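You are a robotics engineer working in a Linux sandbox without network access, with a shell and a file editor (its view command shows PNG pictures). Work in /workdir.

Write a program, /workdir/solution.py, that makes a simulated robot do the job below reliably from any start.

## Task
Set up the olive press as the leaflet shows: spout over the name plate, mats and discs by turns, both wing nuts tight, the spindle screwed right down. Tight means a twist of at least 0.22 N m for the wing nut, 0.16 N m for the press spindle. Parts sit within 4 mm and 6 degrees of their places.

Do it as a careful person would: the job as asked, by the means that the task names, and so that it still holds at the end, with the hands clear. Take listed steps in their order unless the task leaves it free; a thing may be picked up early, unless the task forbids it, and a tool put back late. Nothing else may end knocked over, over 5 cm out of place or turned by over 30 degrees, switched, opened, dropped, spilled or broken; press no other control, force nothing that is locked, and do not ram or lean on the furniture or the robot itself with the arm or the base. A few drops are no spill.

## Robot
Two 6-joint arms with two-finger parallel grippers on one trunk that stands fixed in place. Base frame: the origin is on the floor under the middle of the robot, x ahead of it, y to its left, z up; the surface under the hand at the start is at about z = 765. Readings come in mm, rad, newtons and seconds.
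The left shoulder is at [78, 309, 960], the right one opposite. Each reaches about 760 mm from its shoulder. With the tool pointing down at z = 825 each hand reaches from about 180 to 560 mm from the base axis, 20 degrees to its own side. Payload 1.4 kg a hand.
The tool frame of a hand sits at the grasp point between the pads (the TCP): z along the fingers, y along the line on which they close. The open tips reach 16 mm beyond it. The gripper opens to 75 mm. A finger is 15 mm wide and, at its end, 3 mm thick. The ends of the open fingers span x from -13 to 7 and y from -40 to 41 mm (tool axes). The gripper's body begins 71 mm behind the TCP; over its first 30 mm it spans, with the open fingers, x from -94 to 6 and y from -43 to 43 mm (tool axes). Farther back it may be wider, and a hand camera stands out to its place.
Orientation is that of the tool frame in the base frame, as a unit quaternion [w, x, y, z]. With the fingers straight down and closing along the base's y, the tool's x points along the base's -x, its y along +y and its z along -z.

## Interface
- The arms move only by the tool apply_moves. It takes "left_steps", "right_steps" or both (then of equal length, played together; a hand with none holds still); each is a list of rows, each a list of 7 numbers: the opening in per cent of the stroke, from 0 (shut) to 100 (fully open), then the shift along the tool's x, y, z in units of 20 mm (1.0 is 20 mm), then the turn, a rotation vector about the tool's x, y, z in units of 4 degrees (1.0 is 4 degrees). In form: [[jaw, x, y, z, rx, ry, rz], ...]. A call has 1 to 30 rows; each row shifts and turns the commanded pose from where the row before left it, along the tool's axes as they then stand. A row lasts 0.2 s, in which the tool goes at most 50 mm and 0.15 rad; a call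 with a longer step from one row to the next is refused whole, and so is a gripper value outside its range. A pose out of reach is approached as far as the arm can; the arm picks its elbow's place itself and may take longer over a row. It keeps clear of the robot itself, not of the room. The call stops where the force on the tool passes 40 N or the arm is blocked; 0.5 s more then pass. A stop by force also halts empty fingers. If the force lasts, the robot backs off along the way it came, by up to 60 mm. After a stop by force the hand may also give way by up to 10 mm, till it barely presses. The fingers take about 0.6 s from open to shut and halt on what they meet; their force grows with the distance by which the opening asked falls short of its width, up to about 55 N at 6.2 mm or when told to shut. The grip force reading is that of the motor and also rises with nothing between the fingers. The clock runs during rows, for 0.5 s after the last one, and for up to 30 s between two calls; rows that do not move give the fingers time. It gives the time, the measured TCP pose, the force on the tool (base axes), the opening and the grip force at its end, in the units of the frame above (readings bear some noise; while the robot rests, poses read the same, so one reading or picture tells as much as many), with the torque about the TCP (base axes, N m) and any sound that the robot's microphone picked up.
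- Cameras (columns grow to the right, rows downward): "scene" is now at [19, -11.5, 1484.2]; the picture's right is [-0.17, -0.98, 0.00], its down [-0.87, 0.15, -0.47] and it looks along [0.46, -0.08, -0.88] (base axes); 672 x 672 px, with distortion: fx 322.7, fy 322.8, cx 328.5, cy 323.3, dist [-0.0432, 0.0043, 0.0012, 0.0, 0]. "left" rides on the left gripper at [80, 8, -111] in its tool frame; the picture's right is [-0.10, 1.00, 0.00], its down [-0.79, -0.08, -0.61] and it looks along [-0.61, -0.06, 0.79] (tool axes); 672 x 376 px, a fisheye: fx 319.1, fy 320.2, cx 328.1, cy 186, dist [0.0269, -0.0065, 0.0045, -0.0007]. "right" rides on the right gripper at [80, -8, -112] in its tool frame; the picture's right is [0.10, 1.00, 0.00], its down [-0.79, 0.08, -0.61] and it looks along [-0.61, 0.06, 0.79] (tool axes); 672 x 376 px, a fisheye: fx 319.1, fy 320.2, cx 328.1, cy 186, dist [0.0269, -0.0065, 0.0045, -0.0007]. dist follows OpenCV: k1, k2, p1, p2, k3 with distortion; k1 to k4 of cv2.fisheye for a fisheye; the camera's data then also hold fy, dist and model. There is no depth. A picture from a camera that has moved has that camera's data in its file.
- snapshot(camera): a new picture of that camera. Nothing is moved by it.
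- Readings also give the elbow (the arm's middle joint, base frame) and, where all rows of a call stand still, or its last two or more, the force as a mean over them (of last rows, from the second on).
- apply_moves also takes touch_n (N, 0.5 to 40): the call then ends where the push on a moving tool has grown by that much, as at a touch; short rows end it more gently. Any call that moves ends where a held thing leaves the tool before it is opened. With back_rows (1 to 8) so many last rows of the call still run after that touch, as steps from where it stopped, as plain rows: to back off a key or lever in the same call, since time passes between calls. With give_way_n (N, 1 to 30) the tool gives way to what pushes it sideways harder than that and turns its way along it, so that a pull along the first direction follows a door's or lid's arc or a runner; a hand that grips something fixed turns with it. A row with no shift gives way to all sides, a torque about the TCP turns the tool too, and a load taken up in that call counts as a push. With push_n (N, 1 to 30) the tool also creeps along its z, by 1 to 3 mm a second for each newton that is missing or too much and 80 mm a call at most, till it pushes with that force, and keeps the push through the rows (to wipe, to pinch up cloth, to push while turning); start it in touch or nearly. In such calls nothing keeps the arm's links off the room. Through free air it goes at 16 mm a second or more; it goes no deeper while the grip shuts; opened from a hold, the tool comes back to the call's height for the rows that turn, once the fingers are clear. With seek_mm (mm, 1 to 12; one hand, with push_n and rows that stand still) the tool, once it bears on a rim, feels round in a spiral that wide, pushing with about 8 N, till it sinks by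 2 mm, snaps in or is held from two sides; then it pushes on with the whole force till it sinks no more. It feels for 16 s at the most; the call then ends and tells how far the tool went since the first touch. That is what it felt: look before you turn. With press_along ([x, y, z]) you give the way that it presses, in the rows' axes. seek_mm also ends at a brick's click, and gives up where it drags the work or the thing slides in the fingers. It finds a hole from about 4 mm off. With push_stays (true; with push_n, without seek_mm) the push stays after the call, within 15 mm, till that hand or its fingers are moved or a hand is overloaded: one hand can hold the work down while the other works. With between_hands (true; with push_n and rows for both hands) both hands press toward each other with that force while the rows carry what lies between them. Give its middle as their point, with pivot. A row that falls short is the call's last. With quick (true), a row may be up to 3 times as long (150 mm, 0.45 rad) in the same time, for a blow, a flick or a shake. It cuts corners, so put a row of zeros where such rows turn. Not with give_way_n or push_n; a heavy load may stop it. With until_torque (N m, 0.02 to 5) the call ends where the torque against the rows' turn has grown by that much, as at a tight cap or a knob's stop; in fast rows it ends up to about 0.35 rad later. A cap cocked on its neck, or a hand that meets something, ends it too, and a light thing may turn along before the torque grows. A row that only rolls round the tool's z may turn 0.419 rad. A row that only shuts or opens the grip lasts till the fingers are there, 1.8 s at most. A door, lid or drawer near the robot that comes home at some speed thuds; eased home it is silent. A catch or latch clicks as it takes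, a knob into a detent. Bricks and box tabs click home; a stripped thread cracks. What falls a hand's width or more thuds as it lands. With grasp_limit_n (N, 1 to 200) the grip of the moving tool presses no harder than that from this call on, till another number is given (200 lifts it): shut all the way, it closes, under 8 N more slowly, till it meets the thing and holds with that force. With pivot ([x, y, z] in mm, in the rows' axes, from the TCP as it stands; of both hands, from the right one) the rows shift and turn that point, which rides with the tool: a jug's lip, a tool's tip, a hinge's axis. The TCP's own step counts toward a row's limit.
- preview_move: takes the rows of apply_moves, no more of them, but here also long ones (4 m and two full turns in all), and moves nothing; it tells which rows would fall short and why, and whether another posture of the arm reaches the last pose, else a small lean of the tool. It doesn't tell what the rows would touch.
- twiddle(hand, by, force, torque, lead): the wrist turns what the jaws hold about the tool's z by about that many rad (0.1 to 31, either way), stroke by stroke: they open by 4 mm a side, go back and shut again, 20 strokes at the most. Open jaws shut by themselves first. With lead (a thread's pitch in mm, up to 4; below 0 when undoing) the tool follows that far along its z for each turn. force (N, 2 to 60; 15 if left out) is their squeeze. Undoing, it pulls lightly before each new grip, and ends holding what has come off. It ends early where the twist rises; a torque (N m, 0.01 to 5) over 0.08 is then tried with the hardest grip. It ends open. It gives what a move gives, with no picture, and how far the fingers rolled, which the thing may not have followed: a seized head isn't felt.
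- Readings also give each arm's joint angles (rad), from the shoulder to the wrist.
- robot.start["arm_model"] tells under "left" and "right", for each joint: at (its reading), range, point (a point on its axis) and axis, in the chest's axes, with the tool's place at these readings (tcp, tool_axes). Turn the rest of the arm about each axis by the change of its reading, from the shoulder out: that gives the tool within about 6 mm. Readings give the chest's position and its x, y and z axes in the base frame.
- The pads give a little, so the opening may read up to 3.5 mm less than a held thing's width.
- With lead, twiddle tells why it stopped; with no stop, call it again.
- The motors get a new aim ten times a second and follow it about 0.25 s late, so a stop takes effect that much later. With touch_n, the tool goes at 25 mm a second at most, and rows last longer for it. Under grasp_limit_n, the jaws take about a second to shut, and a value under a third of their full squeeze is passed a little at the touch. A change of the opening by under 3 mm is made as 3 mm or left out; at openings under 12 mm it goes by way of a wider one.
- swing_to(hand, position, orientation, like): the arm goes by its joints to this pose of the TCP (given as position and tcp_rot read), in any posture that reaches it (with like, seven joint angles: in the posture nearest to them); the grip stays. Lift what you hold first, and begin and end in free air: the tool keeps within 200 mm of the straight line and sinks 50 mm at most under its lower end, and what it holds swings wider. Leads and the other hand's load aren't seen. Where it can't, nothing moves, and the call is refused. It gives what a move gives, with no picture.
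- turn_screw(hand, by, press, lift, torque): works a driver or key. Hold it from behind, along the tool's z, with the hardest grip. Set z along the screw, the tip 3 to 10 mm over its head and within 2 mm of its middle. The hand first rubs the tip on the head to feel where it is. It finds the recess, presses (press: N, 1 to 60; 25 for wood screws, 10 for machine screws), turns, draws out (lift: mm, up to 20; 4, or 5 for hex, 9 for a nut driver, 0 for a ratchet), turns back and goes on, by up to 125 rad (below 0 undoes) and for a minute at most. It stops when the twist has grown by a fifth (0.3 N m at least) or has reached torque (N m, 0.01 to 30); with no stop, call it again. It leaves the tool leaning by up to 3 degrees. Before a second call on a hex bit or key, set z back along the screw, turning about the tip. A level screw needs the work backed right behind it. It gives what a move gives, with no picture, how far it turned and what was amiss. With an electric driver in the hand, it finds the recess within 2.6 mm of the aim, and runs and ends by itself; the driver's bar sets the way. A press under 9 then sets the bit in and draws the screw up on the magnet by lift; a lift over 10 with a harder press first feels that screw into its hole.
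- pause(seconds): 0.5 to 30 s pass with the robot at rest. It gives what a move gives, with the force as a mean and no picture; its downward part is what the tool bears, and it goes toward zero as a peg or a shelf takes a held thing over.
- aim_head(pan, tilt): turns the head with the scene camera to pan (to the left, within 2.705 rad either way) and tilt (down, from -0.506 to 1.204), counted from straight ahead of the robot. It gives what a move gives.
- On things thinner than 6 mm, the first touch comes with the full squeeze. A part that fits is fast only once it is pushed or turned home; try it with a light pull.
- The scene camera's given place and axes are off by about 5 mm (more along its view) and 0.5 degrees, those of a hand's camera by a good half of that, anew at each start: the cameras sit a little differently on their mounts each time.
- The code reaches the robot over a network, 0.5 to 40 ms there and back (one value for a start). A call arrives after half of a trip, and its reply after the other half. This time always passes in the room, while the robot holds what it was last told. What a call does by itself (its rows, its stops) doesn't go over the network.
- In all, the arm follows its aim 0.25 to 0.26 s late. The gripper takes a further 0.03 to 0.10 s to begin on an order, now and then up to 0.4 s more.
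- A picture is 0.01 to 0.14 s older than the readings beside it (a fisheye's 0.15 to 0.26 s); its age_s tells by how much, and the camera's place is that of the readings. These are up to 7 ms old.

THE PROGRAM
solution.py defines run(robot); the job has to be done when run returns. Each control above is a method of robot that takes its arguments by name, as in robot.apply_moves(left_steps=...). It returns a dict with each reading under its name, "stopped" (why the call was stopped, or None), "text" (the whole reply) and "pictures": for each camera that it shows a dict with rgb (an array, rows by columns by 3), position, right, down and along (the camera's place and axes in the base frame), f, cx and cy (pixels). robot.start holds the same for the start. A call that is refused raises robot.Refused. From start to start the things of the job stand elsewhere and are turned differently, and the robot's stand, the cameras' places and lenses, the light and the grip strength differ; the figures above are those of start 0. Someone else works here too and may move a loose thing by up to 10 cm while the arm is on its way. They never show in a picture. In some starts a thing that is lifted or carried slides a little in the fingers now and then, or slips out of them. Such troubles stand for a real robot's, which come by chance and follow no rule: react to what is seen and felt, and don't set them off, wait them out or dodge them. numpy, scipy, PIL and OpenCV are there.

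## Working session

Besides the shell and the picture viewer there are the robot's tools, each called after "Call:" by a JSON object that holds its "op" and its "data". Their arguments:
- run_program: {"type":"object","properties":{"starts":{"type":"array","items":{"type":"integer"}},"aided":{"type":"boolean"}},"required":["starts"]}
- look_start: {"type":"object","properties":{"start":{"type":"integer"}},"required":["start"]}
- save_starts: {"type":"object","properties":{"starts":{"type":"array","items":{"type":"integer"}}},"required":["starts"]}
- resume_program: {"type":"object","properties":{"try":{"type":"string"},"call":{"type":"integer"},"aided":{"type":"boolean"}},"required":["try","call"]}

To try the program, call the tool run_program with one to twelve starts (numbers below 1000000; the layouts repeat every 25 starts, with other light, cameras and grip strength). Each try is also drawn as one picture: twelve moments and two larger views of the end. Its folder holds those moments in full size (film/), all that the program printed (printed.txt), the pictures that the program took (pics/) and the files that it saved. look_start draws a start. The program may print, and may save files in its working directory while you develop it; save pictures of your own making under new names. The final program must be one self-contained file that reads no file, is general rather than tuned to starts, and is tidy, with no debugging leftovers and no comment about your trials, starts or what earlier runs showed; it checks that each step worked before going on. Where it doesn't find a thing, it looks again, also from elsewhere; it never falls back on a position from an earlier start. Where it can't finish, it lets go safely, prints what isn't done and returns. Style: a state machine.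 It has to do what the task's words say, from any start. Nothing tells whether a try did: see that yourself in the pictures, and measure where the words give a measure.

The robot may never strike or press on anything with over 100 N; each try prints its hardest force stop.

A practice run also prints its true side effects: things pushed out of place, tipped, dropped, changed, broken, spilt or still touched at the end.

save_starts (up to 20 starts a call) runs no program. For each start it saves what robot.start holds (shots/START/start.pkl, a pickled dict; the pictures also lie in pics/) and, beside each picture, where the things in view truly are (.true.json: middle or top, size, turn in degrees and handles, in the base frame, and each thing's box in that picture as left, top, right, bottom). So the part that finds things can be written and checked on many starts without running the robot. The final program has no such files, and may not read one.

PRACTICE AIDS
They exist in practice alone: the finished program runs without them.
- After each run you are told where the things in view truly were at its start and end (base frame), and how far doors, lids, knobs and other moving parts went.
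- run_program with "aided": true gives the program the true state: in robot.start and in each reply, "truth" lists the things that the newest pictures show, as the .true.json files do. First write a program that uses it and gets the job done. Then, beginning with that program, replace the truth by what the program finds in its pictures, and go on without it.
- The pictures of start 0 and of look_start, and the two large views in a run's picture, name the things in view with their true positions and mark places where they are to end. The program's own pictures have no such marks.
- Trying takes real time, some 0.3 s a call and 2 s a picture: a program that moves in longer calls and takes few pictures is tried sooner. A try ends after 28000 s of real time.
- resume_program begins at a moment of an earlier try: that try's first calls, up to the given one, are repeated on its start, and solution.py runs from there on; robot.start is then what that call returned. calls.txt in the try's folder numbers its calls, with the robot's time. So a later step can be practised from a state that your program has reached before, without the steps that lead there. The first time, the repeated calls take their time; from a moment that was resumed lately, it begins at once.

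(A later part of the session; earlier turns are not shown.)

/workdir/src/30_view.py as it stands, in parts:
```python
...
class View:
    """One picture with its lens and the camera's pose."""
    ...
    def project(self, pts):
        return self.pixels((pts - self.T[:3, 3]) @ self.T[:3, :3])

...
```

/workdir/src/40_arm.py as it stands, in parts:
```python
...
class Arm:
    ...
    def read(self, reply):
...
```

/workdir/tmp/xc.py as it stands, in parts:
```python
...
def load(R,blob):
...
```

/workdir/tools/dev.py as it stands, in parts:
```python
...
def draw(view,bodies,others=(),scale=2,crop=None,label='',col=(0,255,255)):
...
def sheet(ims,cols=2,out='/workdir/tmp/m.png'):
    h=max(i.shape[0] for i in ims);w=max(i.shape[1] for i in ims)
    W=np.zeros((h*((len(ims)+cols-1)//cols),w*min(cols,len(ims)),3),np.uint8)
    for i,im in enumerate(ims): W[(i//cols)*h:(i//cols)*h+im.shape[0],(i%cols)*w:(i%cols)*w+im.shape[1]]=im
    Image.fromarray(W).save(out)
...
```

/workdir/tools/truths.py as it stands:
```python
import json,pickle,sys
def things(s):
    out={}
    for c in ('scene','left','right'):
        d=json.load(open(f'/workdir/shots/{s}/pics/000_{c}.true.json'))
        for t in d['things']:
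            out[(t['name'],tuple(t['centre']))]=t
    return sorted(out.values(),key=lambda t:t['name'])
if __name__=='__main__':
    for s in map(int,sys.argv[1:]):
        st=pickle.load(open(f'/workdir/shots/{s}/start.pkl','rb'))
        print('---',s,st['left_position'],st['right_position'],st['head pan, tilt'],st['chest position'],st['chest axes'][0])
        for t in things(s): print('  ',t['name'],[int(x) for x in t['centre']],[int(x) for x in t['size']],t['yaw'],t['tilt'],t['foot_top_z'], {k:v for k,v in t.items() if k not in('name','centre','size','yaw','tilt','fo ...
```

```bash
cd /workdir && cat src/35_hand.py src/40_arm.py src/50_world.py
```

```text
# ------------------------------------------------------------------ the gripper

STROKE = 75.0
FINGER = (((7, -6), (0, 3), 13.5), ((7, -34), (0, 8.5), -16.0), ((7.5, -65), (2, 23.5), -54.0), ((7, -70), (3, 24), -72.0))


def finger_corners(opening):
    """The corners of the convex pieces of both fingers, in the tool's frame."""
    pieces = []
    for side in (1, -1):
        cuts = [[(x, side * (opening / 2 + y), z) for x in xs for y in ys] for xs, ys, z in FINGER]
        pieces += [np.array(a + b) for a, b in zip(cuts, cuts[1:])]
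    return pieces


def block_corners(xs, ys, zs):
    return np.array([(x, y, z) for x in xs for y in ys for z in zs], float)


class Hull:
    """The whole hand at one opening, as convex pieces."""

    def __init__(self, opening):
        ring = [(29 * np.cos(a) - 44, 29 * np.sin(a)) for a in np.arange(8) * np.pi / 4]
        pieces = finger_corners(opening) + [
            block_corners((6, -94), (-43, 43), (-63, -90)), block_corners((72, 106), (-22, 22), (-104, -140)),
            block_corners((-20, 80), (-12, 12), (-110, -128)), np.array([(x, y, z) for x, y in ring for z in (-86, -196)])]
        for side in (1, -1):
            pieces.append(np.array([(x, side * (opening / 2 + y), z) for x, z, ys in (
                (-47, -32, (2, 5)), (-47, -72, (2, 23)), (-94, -57, (2, 16)), (-94, -72, (2, 16))) for y in ys]))
        self.pieces, self.corners = pieces, np.unique(np.vstack(pieces), axis=0)
        planes = [np.unique(ConvexHull(p).equations.round(4), axis=0) for p in pieces]
        self.planes, self.firsts = np.vstack(planes), np.cumsum([0] + [len(p) for p in planes[:-1]])

    def distance(self, pts):
        return np.maximum.reduceat(self.planes[:, :3] @ pts.T + self.planes[:, 3:], self.firsts).min(0)


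hull_at = functools.lru_cache(None)(Hull)


def finger_edges():
    s = Shape()
    g = STROKE / 2
    for side in (1, -1):
        s.spacing = 3.0
        s.line((6.76, side * (g + 2.8), 10), (6.27, side * (g + 8.13), -16), (0, side, 0), hint=DARK, **PAINTED)
        s.line((6.27, side * (g + 8.84), -16), (7.49, side * (g + 23.17), -54), (0, side, 0), hint=DARK, **PAINTED)
        s.line((-9.71, side * g, 10), (-46.78, side * (g + 2.08), -32), (-1, 0, 1), hint=DARK, **PAINTED)
        s.spacing = 0.6
        s.line((5.76, side * (g - 0.3), 13.32), (6.76, side * (g + 1), 13.32), UP, hint=DARK, crease=6.0, **PAINTED)
    return s


def camera_mount(picture, tool):
    """The hand camera's true pose on the tool, from a picture of the open fingers."""
    view = View(picture)
    view.T = inv(tool) @ view.T
    cov = block_diag(spread(2.5, 2.5, 0.25, 0.25), spread(1e-4, 1e-4, 1e-5, 1e-5))
    fit(view, [Body("fingers", finger_edges(), np.eye(4))], cov, reaches=(20, 12, 12, 6, 4, 3, 2, 2))
    return view.T


# ------------------------------------------------------------------ the arms

STIFFNESS = np.array([80e3, 80e3, 80e3, 10e3, 10e3, 10e3])
FRICTION = np.radians([0.1, 0.27, 0.24, 0.24, 0.15, 0.1])
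SHAKE = np.radians([0.4, 0.8, -0.8, 0.8, -0.65, 0.65])
# An arm's errors: joint offsets, sag per N m, the pose of its foot, and a rest that depends on the posture.
ERROR_MEAN = np.r_[np.zeros(6), np.radians([0, 0.04, 0.05, 0.3, 1.0, 0]), 0, 0, -1, 0, np.radians(-0.6), 0, np.zeros(6)]
ERROR_SPREAD = np.r_[np.radians([0.3, 0.5, 0.6, 3.0, 1.5, 2.0, 1e-3, 0.05, 0.12, 0.25, 1.0, 1e-3]),
                     13, 6, 2, np.radians([0.25, 0.4, 0.01]), 0.7, 0.7, 0.6, np.radians([0.15, 0.15, 0.15])]
REST = slice(18, 24)


class Interrupted(Exception):
    """A move ended early."""


class Arm:
    """One arm: its readings, its errors and the rows that move it."""

    def __init__(self, robot, hand):
        self.robot, self.hand = robot, hand
        self.errors = ERROR_MEAN.copy()
        self.held, self.weight = None, 0.0
        self.q, self.travel, self.known = np.zeros(6), 0.0, (None, None)
        self.read(robot.start)
        self.command, self.jaw = self.reading.copy(), STROKE
        self.goal, self.lead, self.play = self.q.copy(), np.zeros(6), 0.0
        self.mount = camera_mount(robot.start["pictures"][hand], self.reading)

    def read(self, reply):
        w, x, y, z = reply[self.hand + "_tcp_rot"]
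        self.reading = pose(Rotation.from_quat([x, y, z, w]).as_matrix(), reply[self.hand + "_position"])
        self.opening = reply[self.hand + "_opening"]
        self.force, self.torque = np.array(reply[self.hand + "_wrist_force"]), np.array(reply[self.hand + "_ft_torque"])
        a, side = reply[self.hand + "_joint angles"], 1 if self.hand == "right" else -1
        q = np.array([side * a[0], a[1], a[3], a[4], side * (np.pi / 2 - a[5]), -side * a[6]])
        self.travel += np.linalg.norm(q - self.q)
        self.q = q

    def shift(self, x):
        self.errors = self.errors + x

    def bend(self, q, errors):
        """By how much the joints truly stand off their readings."""
        T, points, axes = arm_frames(self.hand, q)
        load = np.zeros(6)
        for centre, newtons, n in (((points[1] + points[2]) / 2, 11.8, 2), ((points[2] + points[3]) / 2, 9.8, 3),
                                   (points[4], 4.9, 4), (apply(T, [-35, 0, -100]), 8.8, 6)):
            lever = (centre - points[:n]) / 1000
            load[:n] += newtons * (lever[:, 0] * axes[:n, 1] - lever[:, 1] * axes[:n, 0])
        return errors[:6] + errors[6:12] * load - [self.play, 0, 0, 0, 0, 0]

    def footing(self, errors):
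        foot = pose(p=shoulder(self.hand))
        return nudged(foot, errors[12:18]) @ inv(foot)

    def true_pose(self, q, errors=None):
        """Where the tool truly is when the joints read q."""
        e = self.errors if errors is None else errors
        return self.footing(e) @ arm_frames(self.hand, q + self.bend(q, e))[0] @ nudged(np.eye(4), e[REST])

    @property
    def T(self):
        key = (self.q.tobytes(), self.errors.tobytes(), self.play)
        if key != self.known[0]:
            self.known = (key, self.true_pose(self.q))
        return self.known[1]

    @property
    def grip(self):
        return self.held.local if self.held else np.eye(4)

    def joints(self, T):
        """The readings at which the tool truly is at T, and the spare reach there; rougher for many poses at once."""
        true, spare = joints_for(self.hand, inv(self.footing(self.errors)) @ T @ inv(nudged(np.eye(4), self.errors[REST])))
        q = true - self.errors[:6]
        for _ in range(2 if T.ndim == 2 else 0):
            q = true - self.bend(q, self.errors)
        return q, spare

    def send(self, postures, jaws=None, **options):
        """Commands these joint angles, one row each."""
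        rows, ends = [], []
        for i, q in enumerate(postures):
            T = arm_frames(self.hand, np.clip(q, LIMITS[:, 0] + 0.01, LIMITS[:, 1] - 0.01))[0]
            self.jaw = self.jaw if jaws is None else float(np.clip(jaws[i], 0, STROKE))
            at = before = ends[-1] if ends else self.command
            step = difference(T, before)
            n = int(max(np.linalg.norm(step[:3]) / 48, np.linalg.norm(step[3:]) / 0.145)) + 1
            for k in range(n):
                D = inv(at) @ nudged(before, step * (k + 1) / n)
                shift, turn = D[:3, 3].round(1), np.degrees(rotvec(D[:3, :3])).round(2)
                at = at @ pose(rot(np.radians(turn)), shift)
                ends.append(at)
                rows.append([100 * self.jaw / STROKE, *(shift / 20).tolist(), *(turn / 4).tolist()])
        for i in range(0, len(rows), 30):
            reply = self.robot.apply_moves(**{self.hand + "_steps": rows[i:i + 30]}, **options)
            self.read(reply)
            self.command = self.reading.copy() if reply["stopped"] else ends[i:i + 30][-1]
            self.play = np.radians(0.1) * np.tanh((joints_for(self.hand, self.command)[0][0] - self.q[0]) / 0.002)
            if reply["stopped"]:
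                self.goal, self.lead = self.q.copy(), np.zeros(6)
                raise Interrupted(reply["stopped"])

    def strain(self, q, force=(0, 0, 0), torque=(0, 0, 0), at=None):
        """How far the command must lead the joints to carry the load and to press with this force and torque."""
        T = arm_frames(self.hand, q)[0]
        pressing = jacobian(self.hand, q, apply(T, self.grip[:3, 3] if at is None else at)).T @ np.r_[force, np.multiply(torque, 1000)]
        carrying = jacobian(self.hand, q, apply(T, self.grip[:3, 3]))[2] * self.weight
        return (pressing + carrying) / STIFFNESS

    def follow(self, postures, rest=0, **options):
        """Takes the joints through these angles, leading each by its friction."""
        commands = []
        for q in postures:
            self.lead = np.clip(self.lead + (q - self.goal), -FRICTION, FRICTION)
            self.goal = np.array(q)
            commands.append(q + self.lead + self.strain(q))
        self.send(commands + commands[-1:] * rest, **options)

    def sweep(self, q, step=0.1, rest=0):
        n = int(np.abs(q - self.goal).max() / step * 1.3) + 2
        ease = np.linspace(0, 1, n + 1)[1:]
        ease -= 0.1 * np.sin(2 * np.pi * ease)
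        self.follow(self.goal + ease[:, None] * (q - self.goal), rest)

    @property
    def aim(self):
        return self.true_pose(self.goal)

    def line(self, T, step=10.0, rest=0):
        start = self.aim
        x = difference(T, start)
        n = int(max(np.linalg.norm(x[:3]), 250 * np.linalg.norm(x[3:])) / step) + 1
        self.follow([self.joints(nudged(start, x * k / n))[0] for k in range(1, n + 1)], rest)

    def shake(self, size=1.0):
        """Frees the joints from their friction by a dying tremor about the goal."""
        self.lead = np.zeros(6)
        middle = self.goal + self.strain(self.goal)
        self.send([middle + a * SHAKE for a in (1, -0.85, 0.72, -0.6, 0.5, -0.4, 0.3, -0.2, 0) if abs(a) <= size])

    def settle(self, T, within=0.6, tries=4):
        """Brings the tool to T in free air and trims the command by what is missing."""
        self.goal = self.joints(T)[0]
        for _ in range(tries):
            self.shake()
            want, got = arm_frames(self.hand, self.goal)[0], arm_frames(self.hand, self.q)[0]
            if np.linalg.norm((got @ self.grip - want @ self.grip)[:3, 3] * [1, 1, 0.5]) < within:
                return
            self.command = got @ inv(want) @ self.command

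    def set_jaws(self, opening, **options):
        self.send([joints_for(self.hand, self.command)[0]], [opening], **options)

    def view(self):
        view = View(self.robot.snapshot(camera=self.hand)["pictures"][self.hand])
        T = self.T
        view.T = T @ self.mount
        side = 1 if self.hand == "right" else -1
        rack = block_corners((6, -20), (-side * (self.opening / 2 + 20), side * (36 - self.opening / 2)), (-64, -80))
        for corners in (*finger_corners(self.opening), rack, block_corners((5, -90), (-40, 0, 40), (-73, -120))):
            view.cover(apply(T, corners))
        return view

    def slope(self, local):
        """How the pose of something on the tool changes with each of the arm's errors."""
        T = self.T @ local
        steps = np.diag(ERROR_SPREAD * 0.01)
        return np.array([difference(self.true_pose(self.q, self.errors + d) @ local, T) / d.sum() for d in steps]).T


# ------------------------------------------------------------------ what is known of the room

def about(point, origin, cov):
    """The covariance of a pose at origin whose turns, as given in cov, are about another point."""
    L = np.eye(6)
    L[:3, 3:] = np.cross(np.eye(3), np.subtract(origin, point)).T
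    return L @ cov @ L.T


def slippage(grip, size):
    """The covariance of a thing's slip between the pads."""
    return about((1, 0, 7), grip[:3, 3], np.diag(np.r_[1, 0.3, 1, np.radians([0.7, 2, 1.2])] ** 2) * size ** 2)


class World:
    """One Kalman filter over the arms' errors and the poses of the things on the table."""

    def __init__(self, arms):
        self.arms, self.members, self.cov = list(arms), [], np.zeros((0, 0))
        for arm in arms:
            cov, H = np.diag(ERROR_SPREAD ** 2), arm.slope(np.eye(4))[:3]
            self.add(arm, cov - cov @ H.T @ np.linalg.solve(H @ cov @ H.T + 25 * np.eye(3), H @ cov))

    @property
    def bodies(self):
        return [m for m, _ in self.members if isinstance(m, Body)]

    def named(self, *names):
        return [b for b in self.bodies if b.name in names]

    def rows(self, member):
        first = 0
        for m, size in self.members:
            if m is member:
                return np.arange(first, first + size)
            first += size
        return np.zeros(0, int)

    def add(self, member, cov):
        self.remove(member)
        self.members.append((member, len(cov)))
        self.cov = block_diag(self.cov, cov)

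    def remove(self, member):
        rows = self.rows(member)
        self.cov = np.delete(np.delete(self.cov, rows, 0), rows, 1)
        self.members = [entry for entry in self.members if entry[0] is not member]

    def loosen(self, member, cov):
        rows = self.rows(member)
        self.cov[np.ix_(rows, rows)] += cov

    def attach(self, body, arm, grip, cov):
        body.holder, body.local, arm.held = arm, grip, body
        self.add(body, cov)

    def detach(self, arm, cov):
        body, T = arm.held, arm.held.T
        body.holder, body.local, arm.held, arm.weight = None, T, None, 0.0
        self.add(body, cov)

    def forget_rest(self, arm):
        """Lets the posture's share of the arm's errors fade as the arm travels."""
        kept, arm.travel = np.exp(-0.02 - arm.travel / 1.0), 0.0
        rows = self.rows(arm)[REST]
        arm.errors[REST] *= kept
        self.cov[rows] *= kept
        self.cov[:, rows] *= kept
        self.cov[rows, rows] += (1 - kept ** 2) * ERROR_SPREAD[REST] ** 2

    def absorb(self, arm, view, bodies, least=0.33):
        """Corrects the arm's errors and the poses by those of the bodies that the picture confirms."""
        slope = arm.slope(arm.mount)
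        view.T = arm.T @ arm.mount
        others = self.bodies
        amount = np.bincount(*(lambda o: (o.owner, o.weight))(Outline(view, bodies, [b for b in others if b not in bodies])), len(bodies))
        bodies = [b for b, a in zip(bodies, amount) if a > 6]
        while bodies:
            H = np.zeros((6 + 6 * len(bodies), len(self.cov)))
            H[:6, self.rows(arm)] = slope
            for i, body in enumerate(bodies):
                H[6 * i + 6:6 * i + 12, self.rows(body)] = np.kron(np.eye(2), body.holder.T[:3, :3]) if body.holder else np.eye(6)
                if body.holder:
                    H[6 * i + 6:6 * i + 12, self.rows(body.holder)] = body.holder.slope(body.local)
            before = H @ self.cov @ H.T + block_diag(spread(0.25, 0.25, 0.08, 0.08), *[spread(0.2, 0.2, 0.12, 0.12)] * len(bodies))
            blur = max(np.sqrt(np.trace(before[3:6, 3:6])) * view.focal[0], 1.5 * np.sqrt(np.diag(before)[6:].max()))
            copies = [b.copy() for b in bodies]
            start = view.T = arm.T @ arm.mount
            reaches = [r for r in (40, 24, 14, 8) if r < 4 * blur] + [5, 3, 2]
            share, amount, after = fit(view, copies, before, [b for b in others if b not in bodies], reaches)
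            view.seen.update({b: (s, a) for b, s, a in zip(bodies, share, amount)})
            if share.min() > least:
                moved = np.concatenate([difference(view.T, start), *[difference(c.T, b.T) for c, b in zip(copies, bodies)]])
                gain = np.linalg.solve(before, H @ self.cov).T
                self.cov -= gain @ (before - after) @ gain.T
                self.cov = (self.cov + self.cov.T) / 2
                for member, _ in self.members:
                    member.shift(gain[self.rows(member)] @ moved)
                return
            bodies = [b for b, s in zip(bodies, share) if s > least]
        view.T = arm.T @ arm.mount

    def look(self, arm):
        self.forget_rest(arm)
        view = arm.view()
        for other in self.arms:
            for corners in hull_at(round(other.opening)).pieces if other is not arm else ():
                view.cover(apply(other.T, corners))
        pitch = self.rows(arm)[3]
        if self.cov[pitch, pitch] > np.radians(1.0) ** 2:
            self.absorb(arm, view, self.named("tray", "base"))
        self.absorb(arm, view, self.bodies)
        return view
```

```bash
cd /workdir && cat src/55_find.py src/60_plan.py; cat tools/dev.py tools/xb.sh tools/lk.py; cat tmp/s6.py
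```

```text
# ------------------------------------------------------------------ finding things

def find_furniture(view):
    """The base, the trays and the leaflet in the head camera's picture, with their joint covariance."""
    maps, found = EdgeMaps(view), []
    for name, stances, count in (("base", headings(-90, 91, 6), 1), ("tray", headings(-135, 45, 4), 2),
                                 ("leaflet", headings(-45, 46, 3), 1)):
        pattern = Body(name, SHAPES[name], np.eye(4))
        tries = [pattern.copy(T) for T in maps.candidates(pattern, stances, tiles((200, -550), (790, 550), 300), 300, 9)]
        shares = {b: fit_one(view, b, spread(8, 6, 0.5, 3), found[:1], (6, 4, 3, 2))[0] for b in tries}
        for body in sorted(tries, key=lambda b: -shares[b]):
            same = [b for b in found if b.name == name]
            if shares[body] > 0.42 and len(same) < count and all(np.linalg.norm(body.p - b.p) > 230 for b in same):
                found.append(body)
        if name != "leaflet" and sum(b.name == name for b in found) < count:
            return None
    for body in found:
        body.T = turned(yaw_of(body.T), [*body.p[:2], TABLE])
    cov = block_diag(spread(5, 7, 0.5, 0.5), *[spread(25, 0.05, 0.02, 4)] * len(found))
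    return found, fit(view, found, cov, reaches=(6, 4, 3, 2))[2][6:, 6:] + block_diag(*[spread(1, 0.01, 0.01, 0.3)] * len(found))


class Search:
    """The pictures taken in search of missing parts."""

    def __init__(self, world):
        self.world, self.views, self.maps, self.leads = world, [], {}, {}
        middles = np.array([b.p[:2] for b in world.named("tray", "base")])
        self.bounds = middles.min(0) - (210, 250), middles.max(0) + (170, 250)

    def leads_in(self, view, name):
        """Poses in which the view may show such a part."""
        if (view, name) not in self.leads:
            if view not in self.maps:
                self.maps[view] = EdgeMaps(view)
            base = self.world.named("base")[0]
            centres = [c + (FELT + 3) * UP for c in tiles(*self.bounds, 130)] + list(apply(base.T, [(0, y, BASE_TOP) for y in (-50, 50)]))
            centres = [c for c in centres if np.linalg.norm(c - view.T[:3, 3]) < 450
                       and view.shows(view.project(np.array(tiles(c[:2] - 65, c[:2] + 65, 30)))).mean() > 0.15]
            pattern = Body(name, SHAPES[name], np.eye(4))
            self.leads[view, name] = [T for rest in PARTS[name].rests for T in self.maps[view].candidates(
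                pattern, headings(0, rest.period, rest.step, rest.T), centres, 130, 6, lambda b: self.colour_share(b, [view]) > 0.25)]
        return self.leads[view, name]

    def colour_share(self, body, views):
        tint = np.array(PARTS[body.name].tint)
        tints = np.vstack([view.tints(body, self.world.bodies) - view.felt for view in views])
        return np.sum(np.linalg.norm((tints - tint[:2]) / tint[2:], axis=1) < 1) / (len(tints) + 5)

    def weigh(self, body, first):
        """Fits a lead in all views near it; gives the evidence for it and its covariance."""
        others, cov = self.world.bodies, spread(6, 8, 9, 8)
        views = sorted((v for v in self.views if v is first or np.linalg.norm(body.p - v.T[:3, 3]) < 520),
                       key=lambda v: (v is not first) * np.linalg.norm(body.p - v.T[:3, 3]))
        for view in views:
            trial = body.copy()
            share, amount, after = fit_one(view, trial, cov + spread(0.5, 0.5, 0.3, 0.3), others, (8, 5, 3, 2))
            if share > 0.25 and amount > 8:
                body.T, cov = trial.T, after
            elif view is first:
                return 0.0, cov
        share, amount = np.array([fit_one(v, body.copy(), spread(0.7, 0.7, 1, 1), others, (2,))[:2] for v in views]).T
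        colour = self.colour_share(body, views)
        return (share - 0.3) @ amount * min(colour, 0.7) * (share @ amount > 0.4 * (amount.sum() + 3) and colour > 0.35), cov

    def find(self, name, count):
        """Adds up to so many parts of this kind to the world."""
        found = []
        for view in self.views:
            for T in self.leads_in(view, name):
                body = Body(name, SHAPES[name], T)
                found.append((*self.weigh(body, view), body, view))
        for evidence, cov, body, view in sorted(found, key=lambda f: -f[0]):
            room = Room(self.world.bodies)
            if count and evidence > 1 and np.mean(room.distances(body.core) < -1) < 0.12 and room.load_gap(body.shape, body.T) < 9:
                alike = dict(pan=headings(0, 360, 5), beam=[tipped(0, 0, 10), tipped(0, 180, 10)]).get(name, [UPRIGHT])
                body.T = likeliest(self.views, [body.copy(body.T @ T) for T in alike], self.world.bodies).T
                self.world.add(body, cov + spread(0.7, 0.7, 0.7, 2))
                count -= 1


# ------------------------------------------------------------------ planning

class Room:
    """Things to keep clear of."""

    def __init__(self, bodies):
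        self.bodies = [(b.shape, inv(b.T)) for b in bodies]
        self.beads = np.vstack([np.c_[apply(b.T, b.shape.beads[:, :3]), b.shape.beads[:, 3]] for b in bodies])
        corners = [apply(b.T, b.shape.beads[:, :3]) for b in bodies]
        self.bounds = [(c.min(0) - 40, c.max(0) + 40) for c in corners]

    def distances(self, pts, radius=0.0):
        gap = np.minimum(pts[:, 2] - TABLE, 30.0 + radius)
        for (shape, back), (lo, hi) in zip(self.bodies, self.bounds):
            near = np.all((pts > lo) & (pts < hi), 1)
            if near.any():
                gap[near] = np.minimum(gap[near], shape.distance(apply(back, pts[near])))
        return gap - radius

    def distance(self, pts, radius=0.0):
        return self.distances(pts, radius).min()

    def hand_gap(self, T, opening):
        hull = hull_at(round(opening))
        local = (self.beads[:, :3] - T[:3, 3]) @ T[:3, :3]
        near = (local[:, 2] < 50) & (np.abs(local[:, 1]) < 95) & (np.abs(local[:, 0]) < 135)
        return min(self.distance(apply(T, hull.corners)), np.min(hull.distance(local[near]) - self.beads[near, 3], initial=30.0))

    def load_gap(self, shape, T):
        local = (self.beads[:, :3] - T[:3, 3]) @ T[:3, :3]
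        near = np.all((local > shape.beads[:, :3].min(0) - 35) & (local < shape.beads[:, :3].max(0) + 35), 1)
        return min(self.distance(apply(T, shape.beads[:, :3]), shape.beads[:, 3]),
                   np.min(shape.distance(local[near]) - self.beads[near, 3], initial=30.0))

    def gap(self, arm, q):
        """The least distance from the arm at these joint angles, with its load, to anything."""
        T, points = arm.true_pose(q), arm_frames(arm.hand, q)[1]
        links = np.array([points[3], points[4], 0.7 * points[3] + 0.3 * points[2]])
        gap = min(self.hand_gap(T, arm.opening), self.distance(links, 38.0))
        return min(gap, self.load_gap(arm.held.shape, T @ arm.grip)) if arm.held else gap


def ease_of(q, spare):
    """How far a posture is from the arm's limits, in mm of reach or degrees; below zero beyond them."""
    return min(spare - 3.0, np.degrees(min(np.min(q - LIMITS[:, 0]), np.min(LIMITS[:, 1] - q))) - 2.0, np.degrees(q[1] + 0.75))


def route(arm, room, goal):
    """Legs of joint angles that take the arm to the goal pose with room to spare."""
    ends = [(arm.goal, arm.aim), (arm.joints(goal)[0], goal)]
    floors = [min(room.gap(arm, q), 6.0) - 1.0 for q, _ in ends]

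    def clear(postures, most):
        for q in postures:
            p = arm.true_pose(q)[:3, 3]
            wanted = min(most, *[f + 0.2 * max(np.linalg.norm(p - T[:3, 3]) - 70, 0) for f, (_, T) in zip(floors, ends)])
            if room.gap(arm, q) < wanted:
                return False
        return True

    def between(a, b):
        steps = np.linspace(0, 1, int(np.abs((b - a) * [550, 500, 400, 250, 200, 150]).max() / 14) + 3)[1:-1]
        return (a + s * (b - a) for s in sorted(steps, key=lambda s: (s * 7.3) % 1))

    def exits(q, T, most):
        found = [[q]]
        for way in [UP] + [unit([np.cos(a), np.sin(a), rise]) for rise in (1.5, 0.5) for a in np.radians([180, 140, 220, 100, 260])]:
            leg = [q]
            for k in range(1, 17):
                step, spare = arm.joints(pose(T[:3, :3], T[:3, 3] + 15 * k * way))
                if ease_of(step, spare) < 0 or not clear([step], most):
                    break
                leg = leg + [step]
                if k in (3, 6, 9, 12, 16):
                    found.append(leg)
        return found

    for most in (22.0, 10.0):
        if clear(between(ends[0][0], ends[1][0]), most):
            return [], ends[1][0], []
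        pairs = sorted(itertools.product(*[exits(q, T, most) for q, T in ends]), key=lambda pair: len(pair[0]) + len(pair[1]))
        for out, back in pairs:
            if clear(between(out[-1], back[-1]), most):
                return out[1:], back[-1], back[-2::-1]
    raise Setback("no free way for the " + arm.hand + " arm")


def travel(arm, room, goal, rest=1):
    out, over, back = route(arm, room, goal)
    if out:
        arm.follow(out)
    arm.sweep(over, rest=0 if back else rest)
    if back:
        arm.follow(back, rest)


def vantage(arm, room, target, eyes):
    """A tool pose with the camera at the first workable of these places and the target beside or below the fingers."""
    for eye in eyes:
        best = (0.0, None)
        for heading, pitch in itertools.product(range(-90, 91, 10), (0, 10, 20, 30, 40)):
            R = grasp((0, 0, 0), heading, pitch)[:3, :3]
            T = pose(R, eye - R @ arm.mount[:3, 3])
            x, y, z = unit(apply(inv(T @ arm.mount), target))
            across, below = np.degrees(np.arctan2([abs(x), -y], z))
            freedom = min(max(across - 28, below - 6), 50 - across, 27 - below, below + 12)
            if freedom > 2 and ease_of(*joints_for(arm.hand, T)) > 8:
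                q, spare = arm.joints(T)
                score = min(freedom, 9) + 0.2 * min(ease_of(q, spare), 25)
                if score > best[0] and ease_of(q, spare) > 0 and room.gap(arm, q) > 25:
                    best = (score, T)
        if best[1] is not None:
            return best[1]
    raise Setback("no place to look from")


def around(target, bearing, rise, distance):
    bearing, rise = np.radians([bearing, rise])
    return target + distance * np.array([np.cos(bearing) * np.cos(rise), np.sin(bearing) * np.cos(rise), np.sin(rise)])
import glob,pickle,sys,os,time
from PIL import Image
for f in sorted(glob.glob('/workdir/src/*.py')): exec(compile(open(f).read(),f,'exec'))
np.set_printoptions(precision=2,suppress=True,linewidth=170)
def draw(view,bodies,others=(),scale=2,crop=None,label='',col=(0,255,255)):
    im=cv2.resize(view.rgb.astype(np.uint8),None,fx=scale,fy=scale,interpolation=cv2.INTER_CUBIC)
    if bodies:
        o=Outline(view,bodies,others)
        for uv in o.uv:
            p=np.round((uv+.5)*scale-.5).astype(int); cv2.circle(im,tuple(map(int,p)),1 if scale>=3 else 0,col,-1)
            if scale<3: cv2.circle(im,(int(p[0])+1,int(p[1])),0,col,-1)
    if crop is not None:
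        c,r=crop; c=(np.array(c)*scale).astype(int); r=int(r*scale)
        im=cv2.getRectSubPix(im,(2*r,2*r),(float(c[0]),float(c[1])))
    if view.fisheye: im=im[::-1,::-1].copy()
    cv2.putText(im,label,(3,14),0,.5,(255,255,0),1)
    return im
def sheet(ims,cols=2,out='/workdir/tmp/m.png'):
    h=max(i.shape[0] for i in ims);w=max(i.shape[1] for i in ims)
    W=np.zeros((h*((len(ims)+cols-1)//cols),w*min(cols,len(ims)),3),np.uint8)
    for i,im in enumerate(ims): W[(i//cols)*h:(i//cols)*h+im.shape[0],(i%cols)*w:(i%cols)*w+im.shape[1]]=im
    Image.fromarray(W).save(out)
if os.path.exists('/workdir/tmp/m.png'): os.remove('/workdir/tmp/m.png')
def plot(series,w=400,h=220,label='',ylim=None):
    im=np.full((h,w,3),255,np.uint8); X=np.concatenate([s[0] for s in series]); Y=np.concatenate([s[1] for s in series]); x0,x1=X.min(),X.max(); y0,y1=ylim or (Y.min(),Y.max())
    f=lambda x,y:np.c_[(np.array(x)-x0)/(x1-x0+1e-9)*(w-10)+5,h-5-(np.array(y)-y0)/(y1-y0+1e-9)*(h-25)].astype(np.int32)
    cv2.polylines(im,[f([x0,x1],[0,0])],False,(200,200,200))
    for s,c in zip(series,[(200,0,0),(0,140,0),(0,0,220),(0,0,0),(200,0,200),(0,170,170)]*9): cv2.polylines(im,[f(*s)],False,c,1,cv2.LINE_AA)
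    cv2.putText(im,'%s x %.3g..%.3g y %.4g..%.4g'%(label,x0,x1,y0,y1),(3,12),0,.4,(0,0,0)); return im
U6=np.array([1,1,1,57.3,57.3,57.3])
NAMES={'press part tray':'tray','olive press base':'base','oil pan':'pan','centre pin':'pin','steel disc':'disc','filled olive mat':'mat','pressing block':'block','cross beam':'beam','wing nut':'nut','press spindle':'spindle','olive press leaflet':'leaflet'}
#!/bin/bash
# xb.sh experiment.py [state.pkl]
cd /workdir; cat src/[0-6]*.py tmp/xc.py $1 > solution.py
if [ -n "$2" ]; then echo "BLOB='$(base64 -w0 $2)'" >> solution.py; fi
# lk.py RUN i,i,i cols scale [radius [body]] : logged looks with overlay
exec(open('/workdir/tools/dev.py').read())
L=pickle.load(open(sorted(glob.glob('/workdir/runs/*%s*/log.pkl'%sys.argv[1]))[0],'rb')); ims=[]
for i in map(int,sys.argv[2].split(',')):
    d=L[i]; v=View(d['pic']); B=[]
    if 'T' in d:
        v.T=d['T']; v.free=np.unpackbits(d['free']).reshape(v.free.shape); B=[Body(n,SHAPES[n],T) for n,T in d['bodies']]
    crop=None
    if len(sys.argv)>5:
        p=apply(d['tool'],[0,0,15]) if 'tool' in d else np.array([480,-60,800.])
        if len(sys.argv)>6: p=min((b.p for b in B if b.name==sys.argv[6]),key=lambda q:np.linalg.norm(q-p))+10*UP
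        crop=(v.project(p),float(sys.argv[5]))
    ims.append(draw(v,B if not os.environ.get('RAW') else [],scale=float(sys.argv[4]),crop=crop,label='%d %s'%(i,d.get('tag',''))))
sheet(ims,int(sys.argv[3]))
exec(open('/workdir/tools/dev.py').read())
def lview(d):
    v=View(d['pic']); v.T=d['T']; v.free=np.unpackbits(d['free']).reshape(v.free.shape); return v
for f in sorted(glob.glob('runs/019_*/log.pkl'))[int(sys.argv[1])::2]:
    L=pickle.load(open(f,'rb')); V=[lview(d) for d in L[1:]]; t0=time.time(); tr=L[0]['truth']; W=World([])
    F,cov=find_furniture(View(L[0]['pic']))
    for n,T in L[6]['bodies']:
        b=Body(n,SHAPES[n],T)
        if n=='tray': b=likeliest(V[:2] if T[1,3]<-60 else V[3:5],[Body(n,s,T@S) for s in TRAYS for S in TWOFOLD],[]); assert b.shape is TRAYS[int(T[1,3]<-60)] and yaw_of(b.T)<0
        W.add(b,np.eye(6))
    W.add(F[3].copy(moved(F[3].T,W.named('base')[0].p-F[0].p)),np.eye(6))
    for v in V: v.felt=np.median(np.vstack([v.tints(b) for b in W.named('tray')]),0)
    S=Search(W); S.views=V; out=f[9:16]; log=[]; w0=S.weigh
    def weigh(b,v): r=w0(b,v); log.append((r[0],b)); return r
    S.weigh=weigh
    for k,n in(('pan',1),('mat',3),('spindle',1),('nut',2),('block',1),('beam',1),('disc',2),('pin',1)):
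        S.find(k,n); out+=' |'+k
        for b in W.named(k):
            c=apply(b.T,[-15*(k=='pan'),0,HEIGHT[k]/2]); t=min([t for t in tr if NAMES.get(t['name'])==k],key=lambda t:np.linalg.norm(c-t['centre']))
            out+=' %d(%.0f,%.0f)'%([e for e,x in log if x is b][0],np.linalg.norm(c-t['centre']),tilt_of(b.T)-t['tilt'])
    t1=time.time()-t0; out+='  FALSE:'
    for k in PARTS:
        n=len(W.bodies); S.find(k,1)
        if len(W.bodies)>n: b=W.bodies[-1]; out+=' %s %d %s'%(k,[e for e,x in log if x is b][0],b.core.mean(0).round()); W.remove(b)
    print(out,'t%d'%t1,flush=True)
```

```bash
cd /workdir && cat tmp/lay.py; python tmp/lay.py | cut -c1-420; cat tmp/xc.py
```

```text
import sys; sys.path.insert(0,'tools')
from truths import things
import pickle
for s in range(25):
    T=things(s); st=pickle.load(open(f'shots/{s}/start.pkl','rb'))
    f=lambda t:'(%d,%d,z%d y%d t%d)'%(t['centre'][0],t['centre'][1],t['foot_top_z'][0],t['yaw'],t['tilt'])
    print(s,' '.join(k+''.join(f(t) for t in T if t['name']==n) for k,n in(('B','olive press base'),('bm','cross beam'),('bl','pressing block'),('n','wing nut'),('sp','press spindle'),('pan','oil pan'))))
0 B(511,-60,z765 y-90 t0) bm(330,-306,z781 y-91 t0) bl(529,-357,z773 y-91 t0) n(415,-316,z773 y-21 t0)(392,-364,z773 y168 t0) sp(571,-277,z767 y-128 t92) pan(345,235,z773 y-18 t0)
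1 B(511,-60,z765 y-90 t0) bm(330,-306,z781 y-91 t0) bl(640,-352,z765 y-125 t0) n(465,-325,z773 y-70 t0)(383,-398,z773 y-127 t0) sp(531,-250,z773 y-81 t0) pan(333,232,z773 y-20 t0)
2 B(511,-60,z765 y-90 t0) bm(313,-327,z781 y77 t0) bl(616,-320,z765 y-175 t0) n(389,-307,z773 y91 t0)(485,-406,z773 y167 t0) sp(531,-250,z773 y-81 t0) pan(344,237,z773 y-19 t0)
3 B(511,-60,z765 y-90 t0) bm(251,-340,z765 y-92 t90) bl(529,-357,z773 y-91 t0) n(392,-327,z773 y99 t0)(406,-395,z773 y-112 t0) sp(531,-250,z773 y-81 t0) pan(349,230,z773 y-21 t0)
4 B(511,-60,z765 y-90 t0) bm(330,-306,z781 y-91 t0) bl(529,-357,z773 y-91 t0) n(445,-375,z773 y144 t0)(395,-408,z772 y77 t6) sp(564,-261,z773 y-5 t90) pan(347,224,z773 y-20 t0)
5 B(545,-6,z765 y-90 t0) bm(375,-367,z774 y92 t2) bl(579,-307,z773 y-91 t0) n(465,-266,z773 y-21 t0)(485,-343,z773 y92 t0) sp(581,-200,z773 y-81 t0) pan(381,277,z773 y-20 t0)
6 B(511,-60,z765 y-90 t0) bm(330,-306,z781 y-91 t0) bl(632,-361,z765 y-59 t0) n(443,-323,z773 y30 t0)(422,-412,z773 y166 t0) sp(577,-231,z767 y-59 t92) pan(332,228,z773 y-20 t0)
7 B(511,-60,z765 y-90 t0) bm(350,-352,z778 y92 t5) bl(529,-357,z773 y-91 t0) n(424,-294,z773 y4 t0)(464,-409,z772 y-90 t2) sp(531,-250,z773 y-81 t0) pan(338,224,z773 y-16 t0)
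8 B(511,-60,z765 y-90 t0) bm(328,-279,z781 y103 t0) bl(529,-357,z773 y-91 t0) n(415,-316,z773 y-21 t0)(467,-372,z773 y108 t0) sp(531,-250,z773 y-81 t0) pan(350,234,z773 y-20 t0)
9 B(508,-62,z765 y-91 t0) bm(286,-375,z778 y89 t0) bl(638,-355,z765 y172 t0) n(412,-327,z773 y35 t0)(415,-397,z773 y-134 t0) sp(531,-250,z773 y-81 t0) pan(338,225,z773 y-20 t0)
10 B(511,-60,z765 y-90 t0) bm(340,-330,z781 y-81 t0) bl(529,-357,z773 y-91 t0) n(415,-316,z773 y-21 t0)(419,-397,z773 y-126 t0) sp(531,-250,z773 y-81 t0) pan(336,235,z773 y-24 t0)
11 B(511,-60,z765 y-90 t0) bm(291,-375,z778 y99 t0) bl(636,-358,z765 y-30 t0) n(392,-331,z773 y173 t0)(381,-446,z765 y-4 t0) sp(531,-250,z773 y-81 t0) pan(329,234,z773 y-22 t0)
12 B(511,-60,z765 y-90 t0) bm(262,-371,z765 y-88 t30) bl(529,-357,z773 y-91 t0) n(478,-301,z773 y-170 t0)(378,-360,z773 y169 t0) sp(531,-250,z773 y-81 t0) pan(336,237,z773 y-18 t0)
13 B(511,-60,z765 y-90 t0) bm(290,-352,z778 y93 t0) bl(546,-322,z773 y-163 t0) n(437,-316,z773 y144 t0)(369,-331,z773 y143 t0) sp(557,-225,z773 y25 t0) pan(335,239,z773 y-19 t0)
14 B(511,-60,z765 y-90 t0) bm(330,-306,z781 y-91 t0) bl(628,-360,z765 y161 t0) n(391,-316,z773 y151 t0)(406,-408,z772 y-86 t5) sp(570,-215,z773 y-54 t91) pan(339,231,z773 y-18 t0)
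15 B(511,-60,z765 y-90 t0) bm(350,-291,z781 y98 t0) bl(529,-357,z773 y-91 t0) n(415,-316,z773 y-21 t0)(429,-402,z773 y-41 t0) sp(556,-254,z773 y45 t0) pan(341,227,z773 y-19 t0)
16 B(552,-14,z765 y-89 t0) bm(340,-275,z775 y75 t6) bl(579,-307,z773 y-91 t0) n(492,-263,z773 y58 t0)(478,-326,z773 y9 t0) sp(581,-200,z773 y-81 t0) pan(358,249,z773 y-98 t0)
17 B(511,-60,z765 y-90 t0) bm(330,-306,z781 y-91 t0) bl(626,-346,z765 y173 t0) n(399,-311,z773 y95 t0)(450,-358,z773 y7 t0) sp(556,-231,z773 y-167 t90) pan(338,232,z773 y-22 t0)
18 B(511,-60,z765 y-90 t0) bm(307,-378,z776 y100 t2) bl(607,-342,z765 y-148 t0) n(383,-319,z773 y-75 t0)(383,-405,z773 y115 t0) sp(548,-224,z773 y127 t0) pan(339,225,z773 y-18 t0)
19 B(511,-60,z765 y-90 t0) bm(321,-240,z776 y-101 t2) bl(613,-363,z765 y120 t0) n(459,-328,z773 y-162 t0)(383,-385,z773 y89 t0) sp(531,-250,z773 y-81 t0) pan(322,231,z773 y-88 t0)
20 B(511,-60,z765 y-90 t0) bm(293,-290,z773 y-93 t12) bl(529,-357,z773 y-91 t0) n(494,-264,z773 y-126 t0)(466,-382,z773 y-55 t0) sp(567,-201,z773 y-55 t92) pan(344,241,z773 y-23 t0)
21 B(511,-60,z765 y-90 t0) bm(297,-358,z774 y64 t6) bl(535,-347,z773 y68 t0) n(413,-302,z773 y29 t0)(446,-386,z773 y43 t0) sp(570,-219,z769 y-64 t92) pan(326,273,z773 y-158 t0)
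22 B(511,-60,z765 y-90 t0) bm(330,-306,z781 y-91 t0) bl(544,-335,z773 y2 t0) n(407,-340,z773 y-49 t0)(467,-372,z773 y1 t0) sp(575,-219,z773 y-80 t92) pan(349,230,z773 y-21 t0)
23 B(511,-60,z765 y-90 t0) bm(348,-403,z775 y-83 t2) bl(632,-329,z765 y118 t0) n(477,-324,z773 y104 t0)(414,-407,z773 y-80 t1) sp(531,-250,z773 y-81 t0) pan(338,238,z773 y-17 t0)
24 B(511,-60,z765 y-90 t0) bm(299,-332,z776 y-76 t6) bl(529,-357,z773 y-91 t0) n(419,-343,z773 y-168 t0)(440,-411,z773 y-24 t0) sp(532,-225,z773 y-28 t0) pan(333,230,z773 y-19 t0)

import pickle, time, contextlib, traceback
np.set_printoptions(precision=2,suppress=True,linewidth=190)
U6=np.array([1,1,1,57.3,57.3,57.3])
NAMES={'press part tray':'tray','olive press base':'base','oil pan':'pan','centre pin':'pin','steel disc':'disc','filled olive mat':'mat','pressing block':'block','cross beam':'beam','wing nut':'nut','press spindle':'spindle'}
def tool(p,tilt=0,az=0,roll=0):
    return pose(rot_z(np.radians(az))@rot([0,-np.radians(tilt),0])@rot_z(np.radians(roll))@DOWN_POSE,p)
def truth_pose(t):
    k=NAMES[t['name']]; yaw=np.radians(t['yaw']+(90 if k in('base','pan','beam') else 0)); T=pose(rot_z(yaw),[*t['centre'][:2],t['foot_top_z'][0]])
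    return T@pose(p=(15,0,0)) if k=='pan' else T
class Rec:
    def __init__(s,r): s.r=r; s.start=r.start; s.Refused=r.Refused; s.log=[]; s.last=r.start; s.n=0; s.truth=r.start.get('truth')
    def apply_moves(s,**k):
        s.last=s.r.apply_moves(**k); s.n+=1
        if s.last['stopped']: print('STOP',s.n,s.last['stopped'])
        for l in s.last['text'].split('\n'):
            if 'sound' in l or 'heard' in l: print('SOUND',s.n,l)
        return s.last
    def snapshot(s,camera):
        r=s.r.snapshot(camera=camera); s.n+=1; s.truth=r.get('truth'); s.log.append(dict(pic=dict(r['pictures'][camera]),cam=camera,n=s.n,truth=s.truth,last={k:v for k,v in s.last.items() if k!='pictures'})); return r
    def __getattr__(s,k): return getattr(s.r,k)
def things_of(tr): return tr['things'] if isinstance(tr,dict) and 'things' in tr else tr
def init_truth(R,W):
    R.snapshot('scene')
    for t in things_of(R.truth):
        k=NAMES.get(t['name'])
        if k and t['tilt']<8:
            T=truth_pose(t); W.add(Body(k,SHAPES[k],T),spread(.4,.05,.02,.4) if k in('tray','base') else spread(1,.5,.3+t['tilt'],1))
            if k in('pin','spindle') and T[2,3]<780: n='cup' if k=='pin' else 'holder'; W.add(Body(n,SHAPES[n],T),spread(1,.3,.1,1))
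def look(R,W,a,tag=''):
    T0=a.T; v=W.look(a); R.log[-1].update(tag=tag,T=v.T,tool=a.T,free=np.packbits(v.free),bodies=[(b.name,b.T) for b in W.bodies])
    print('[%d]'%(len(R.log)-1),end=''); R.log[-1]['seen']=[(b.name,*s) for b,s in v.seen.items()]; v.seen={b:(round(float(s[0]),2),int(s[1])) for b,s in v.seen.items()}; return v
def run(robot):
    R=Rec(robot)
    with open('log.txt','w',buffering=1) as f, contextlib.redirect_stdout(f):
        try: main(R)
        except Exception: traceback.print_exc(file=f)
    pickle.dump(R.log,open('log.pkl','wb'))
def tr(R,name):
    return [(t['centre'],t['yaw'],t['tilt'],t['foot_top_z']) for t in things_of(R.truth or []) if NAMES.get(t['name'])==name]
def see_held(R,W,a,tag='held',both=False,size=.7):
    b=a.held; W.loosen(b,slippage(a.grip,size))
    for c in [a]+[x for x in W.arms if x is not a and both]:
        T=b.T; v=look(R,W,c,tag); print('  held',b.name,v.seen.get(b),'moved',difference(b.T,T)*U6,'at',b.p,'tilt %.1f yaw %.1f'%(tilt_of(b.T),np.degrees(yaw_of(b.T))),min(tr(R,b.name),key=lambda t:np.linalg.norm(t[0]-b.p),default=None))
def save(R,W):
    print('calls',R.n); pickle.dump((W.cov,[(m.hand,{k:v for k,v in m.__dict__.items() if k not in('robot','held')}) if isinstance(m,Arm) else (m.name,m.local,m.holder and m.holder.hand) for m,_ in W.members]),open('state%d.pkl'%R.n,'wb'))
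def load(R,blob):
    import base64
    cov,M=pickle.loads(base64.b64decode(blob)); A={}
    for h,d in M[:2]: a=A[h]=Arm.__new__(Arm); a.__dict__.update(d,robot=R,held=None)
    W=World(A.values())
    for n,T,h in M[2:]:
        b=Body(n,SHAPES[n],T); W.add(b,np.eye(6))
        if h: b.holder=A[h]; A[h].held=b
    W.cov=cov; return W,A['right'],A['left']
def pick(R,W,a,b,G,width,force,weight,spare=8,lift=25,above=18):
    room=Room(W.bodies); a.set_jaws(min(75,width+spare))
    travel(a,room,raised(b.T@G,above+25)); W.loosen(b,spread(1,.3,.3,1)); look(R,W,a,'pre '+b.name); T=turned(yaw_of(b.T),b.p)@G
    a.line(raised(T,above)); a.settle(raised(T,above)); a.line(T,4); a.shake(.6); print(' at',b.name,difference(a.T,T)*U6,a.opening)
    a.set_jaws(0,grasp_limit_n=force); print(' closed',a.opening,R.last[a.hand+'_gripper_force'],difference(a.T,T)*U6)
    g=inv(a.T)@b.T; g[1,3]-=apply(g,apply(G,[1,0,7]))[1]; W.attach(b,a,g,slippage(g,.8)); a.weight=weight
    a.line(raised(T,lift),4); a.shake(); e=difference(a.T,raised(T,lift))*U6; j=jacobian(a.hand,a.q)[2]/STIFFNESS
    print(' lifted',e,a.opening,'weight',weight+(a.goal-a.q)@j/(j@j)); see_held(R,W,a)
def upright(a,p,heading=None,yaw=None):
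    if yaw is None: y=a.grip[1,:3]; yaw=np.radians(heading)-np.arctan2(-y[0],y[1])
    return turned(yaw,p)@inv(a.grip)
def where(a): return (a.T@a.grip)[:3,3]
def release(R,W,a,opening,up=15):
    b=a.held; W.detach(a,spread(2,4,3,2)); a.send([a.goal+a.lead]*2,[opening]*2); a.set_jaws(opening); a.line(raised(a.aim,up),4,rest=1); look(R,W,a,'put '+b.name)
    B=W.named('base')[0]; print(' put',b.name,apply(inv(B.T),b.p),'tilt %.1f'%tilt_of(b.T),min(tr(R,b.name),key=lambda t:np.linalg.norm(t[0]-b.p),default=None))
def place(R,W,a,spot,entry,final,hover=10,**k):
    travel(a,rm(W),upright(a,spot()+(entry+hover+4)*UP,**k)); a.settle(upright(a,spot()+(entry+hover)*UP,**k),tries=2); see_held(R,W,a,"hover",True); a.settle(upright(a,spot()+(entry+hover*.6)*UP,**k))
    for z in (entry+1,entry-3,entry-7,final+2,final-3):
        if z<final-3: continue
        a.line(upright(a,spot()+z*UP,**k),3); print('  z',z,where(a)-spot(),end=''); a.shake(.6); print(where(a)-spot(),a.force)
def start(R):
    A={h:Arm(R,h) for h in('right','left')}; W=World(A.values()); r,l=A['right'],A['left']
    go=lambda a,T:a.sweep(a.joints(T)[0],rest=1)
    go(r,PARK['right']); go(l,PARK['left']); init_truth(R,W)
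    for a,P in((r,([400,-300,960],[450,-200,980])),(l,([400,250,960],[420,150,980]))):
        for p in P: go(a,tool(p,15,-15*np.sign(p[1]))); look(R,W,a)
    return W,r,l
PARK={'right':tool([250,-480,990]),'left':tool([270,450,990])}
def helper(R,W,a,p):
    s=1 if a.hand=='left' else -1; a.set_jaws(75); room=Room([b for b in W.bodies if not b.holder]); T=vantage(a,room,p,[around(p,s*az,el,d) for d in(260,300) for az in(115,130) for el in(18,28)]); travel(a,room,T); look(R,W,a,'helper'); print('helper',T[:3,3],np.degrees(a.q))
def rm(W): return Room([b for b in W.bodies if not b.holder])
```

View /workdir/start0/pics/000_scene.png

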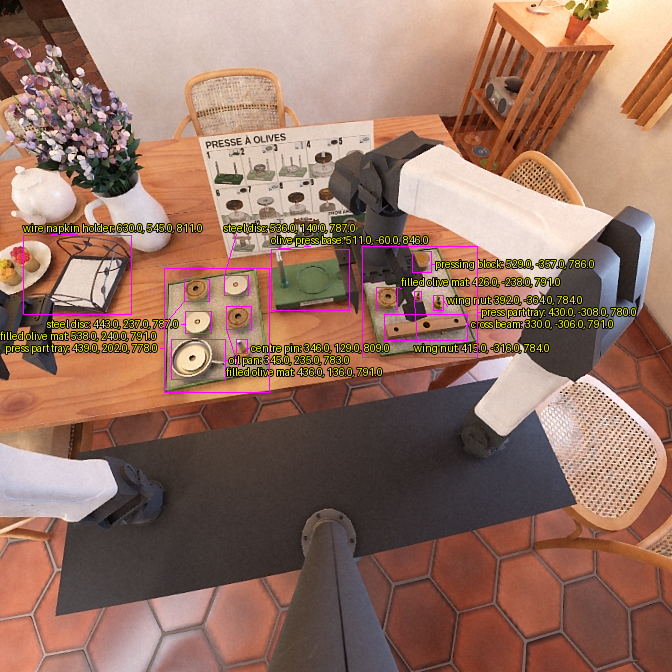

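```bash
cd /workdir && cat > tmp/s7.py <<'E'
exec(open('/workdir/tools/dev.py').read())
def lview(d):
    v=View(d['pic']); v.T=d['T']; v.free=np.unpackbits(d['free']).reshape(v.free.shape); return v
ims=[]
for s in (25,28,30,37):
    L=pickle.load(open('runs/019_start%d/log.pkl'%s,'rb')); t=[t for t in L[0]['truth'] if t['name']=='cross beam'][0]
    for d in L[1:4]:
        v=lview(d); ims.append(draw(v,[],scale=1,crop=(v.project(np.array(t['centre'],float)),135),label=str(s))[55:215])
sheet(ims,3)
E
python tmp/s7.py
```

```text
(no output)
```

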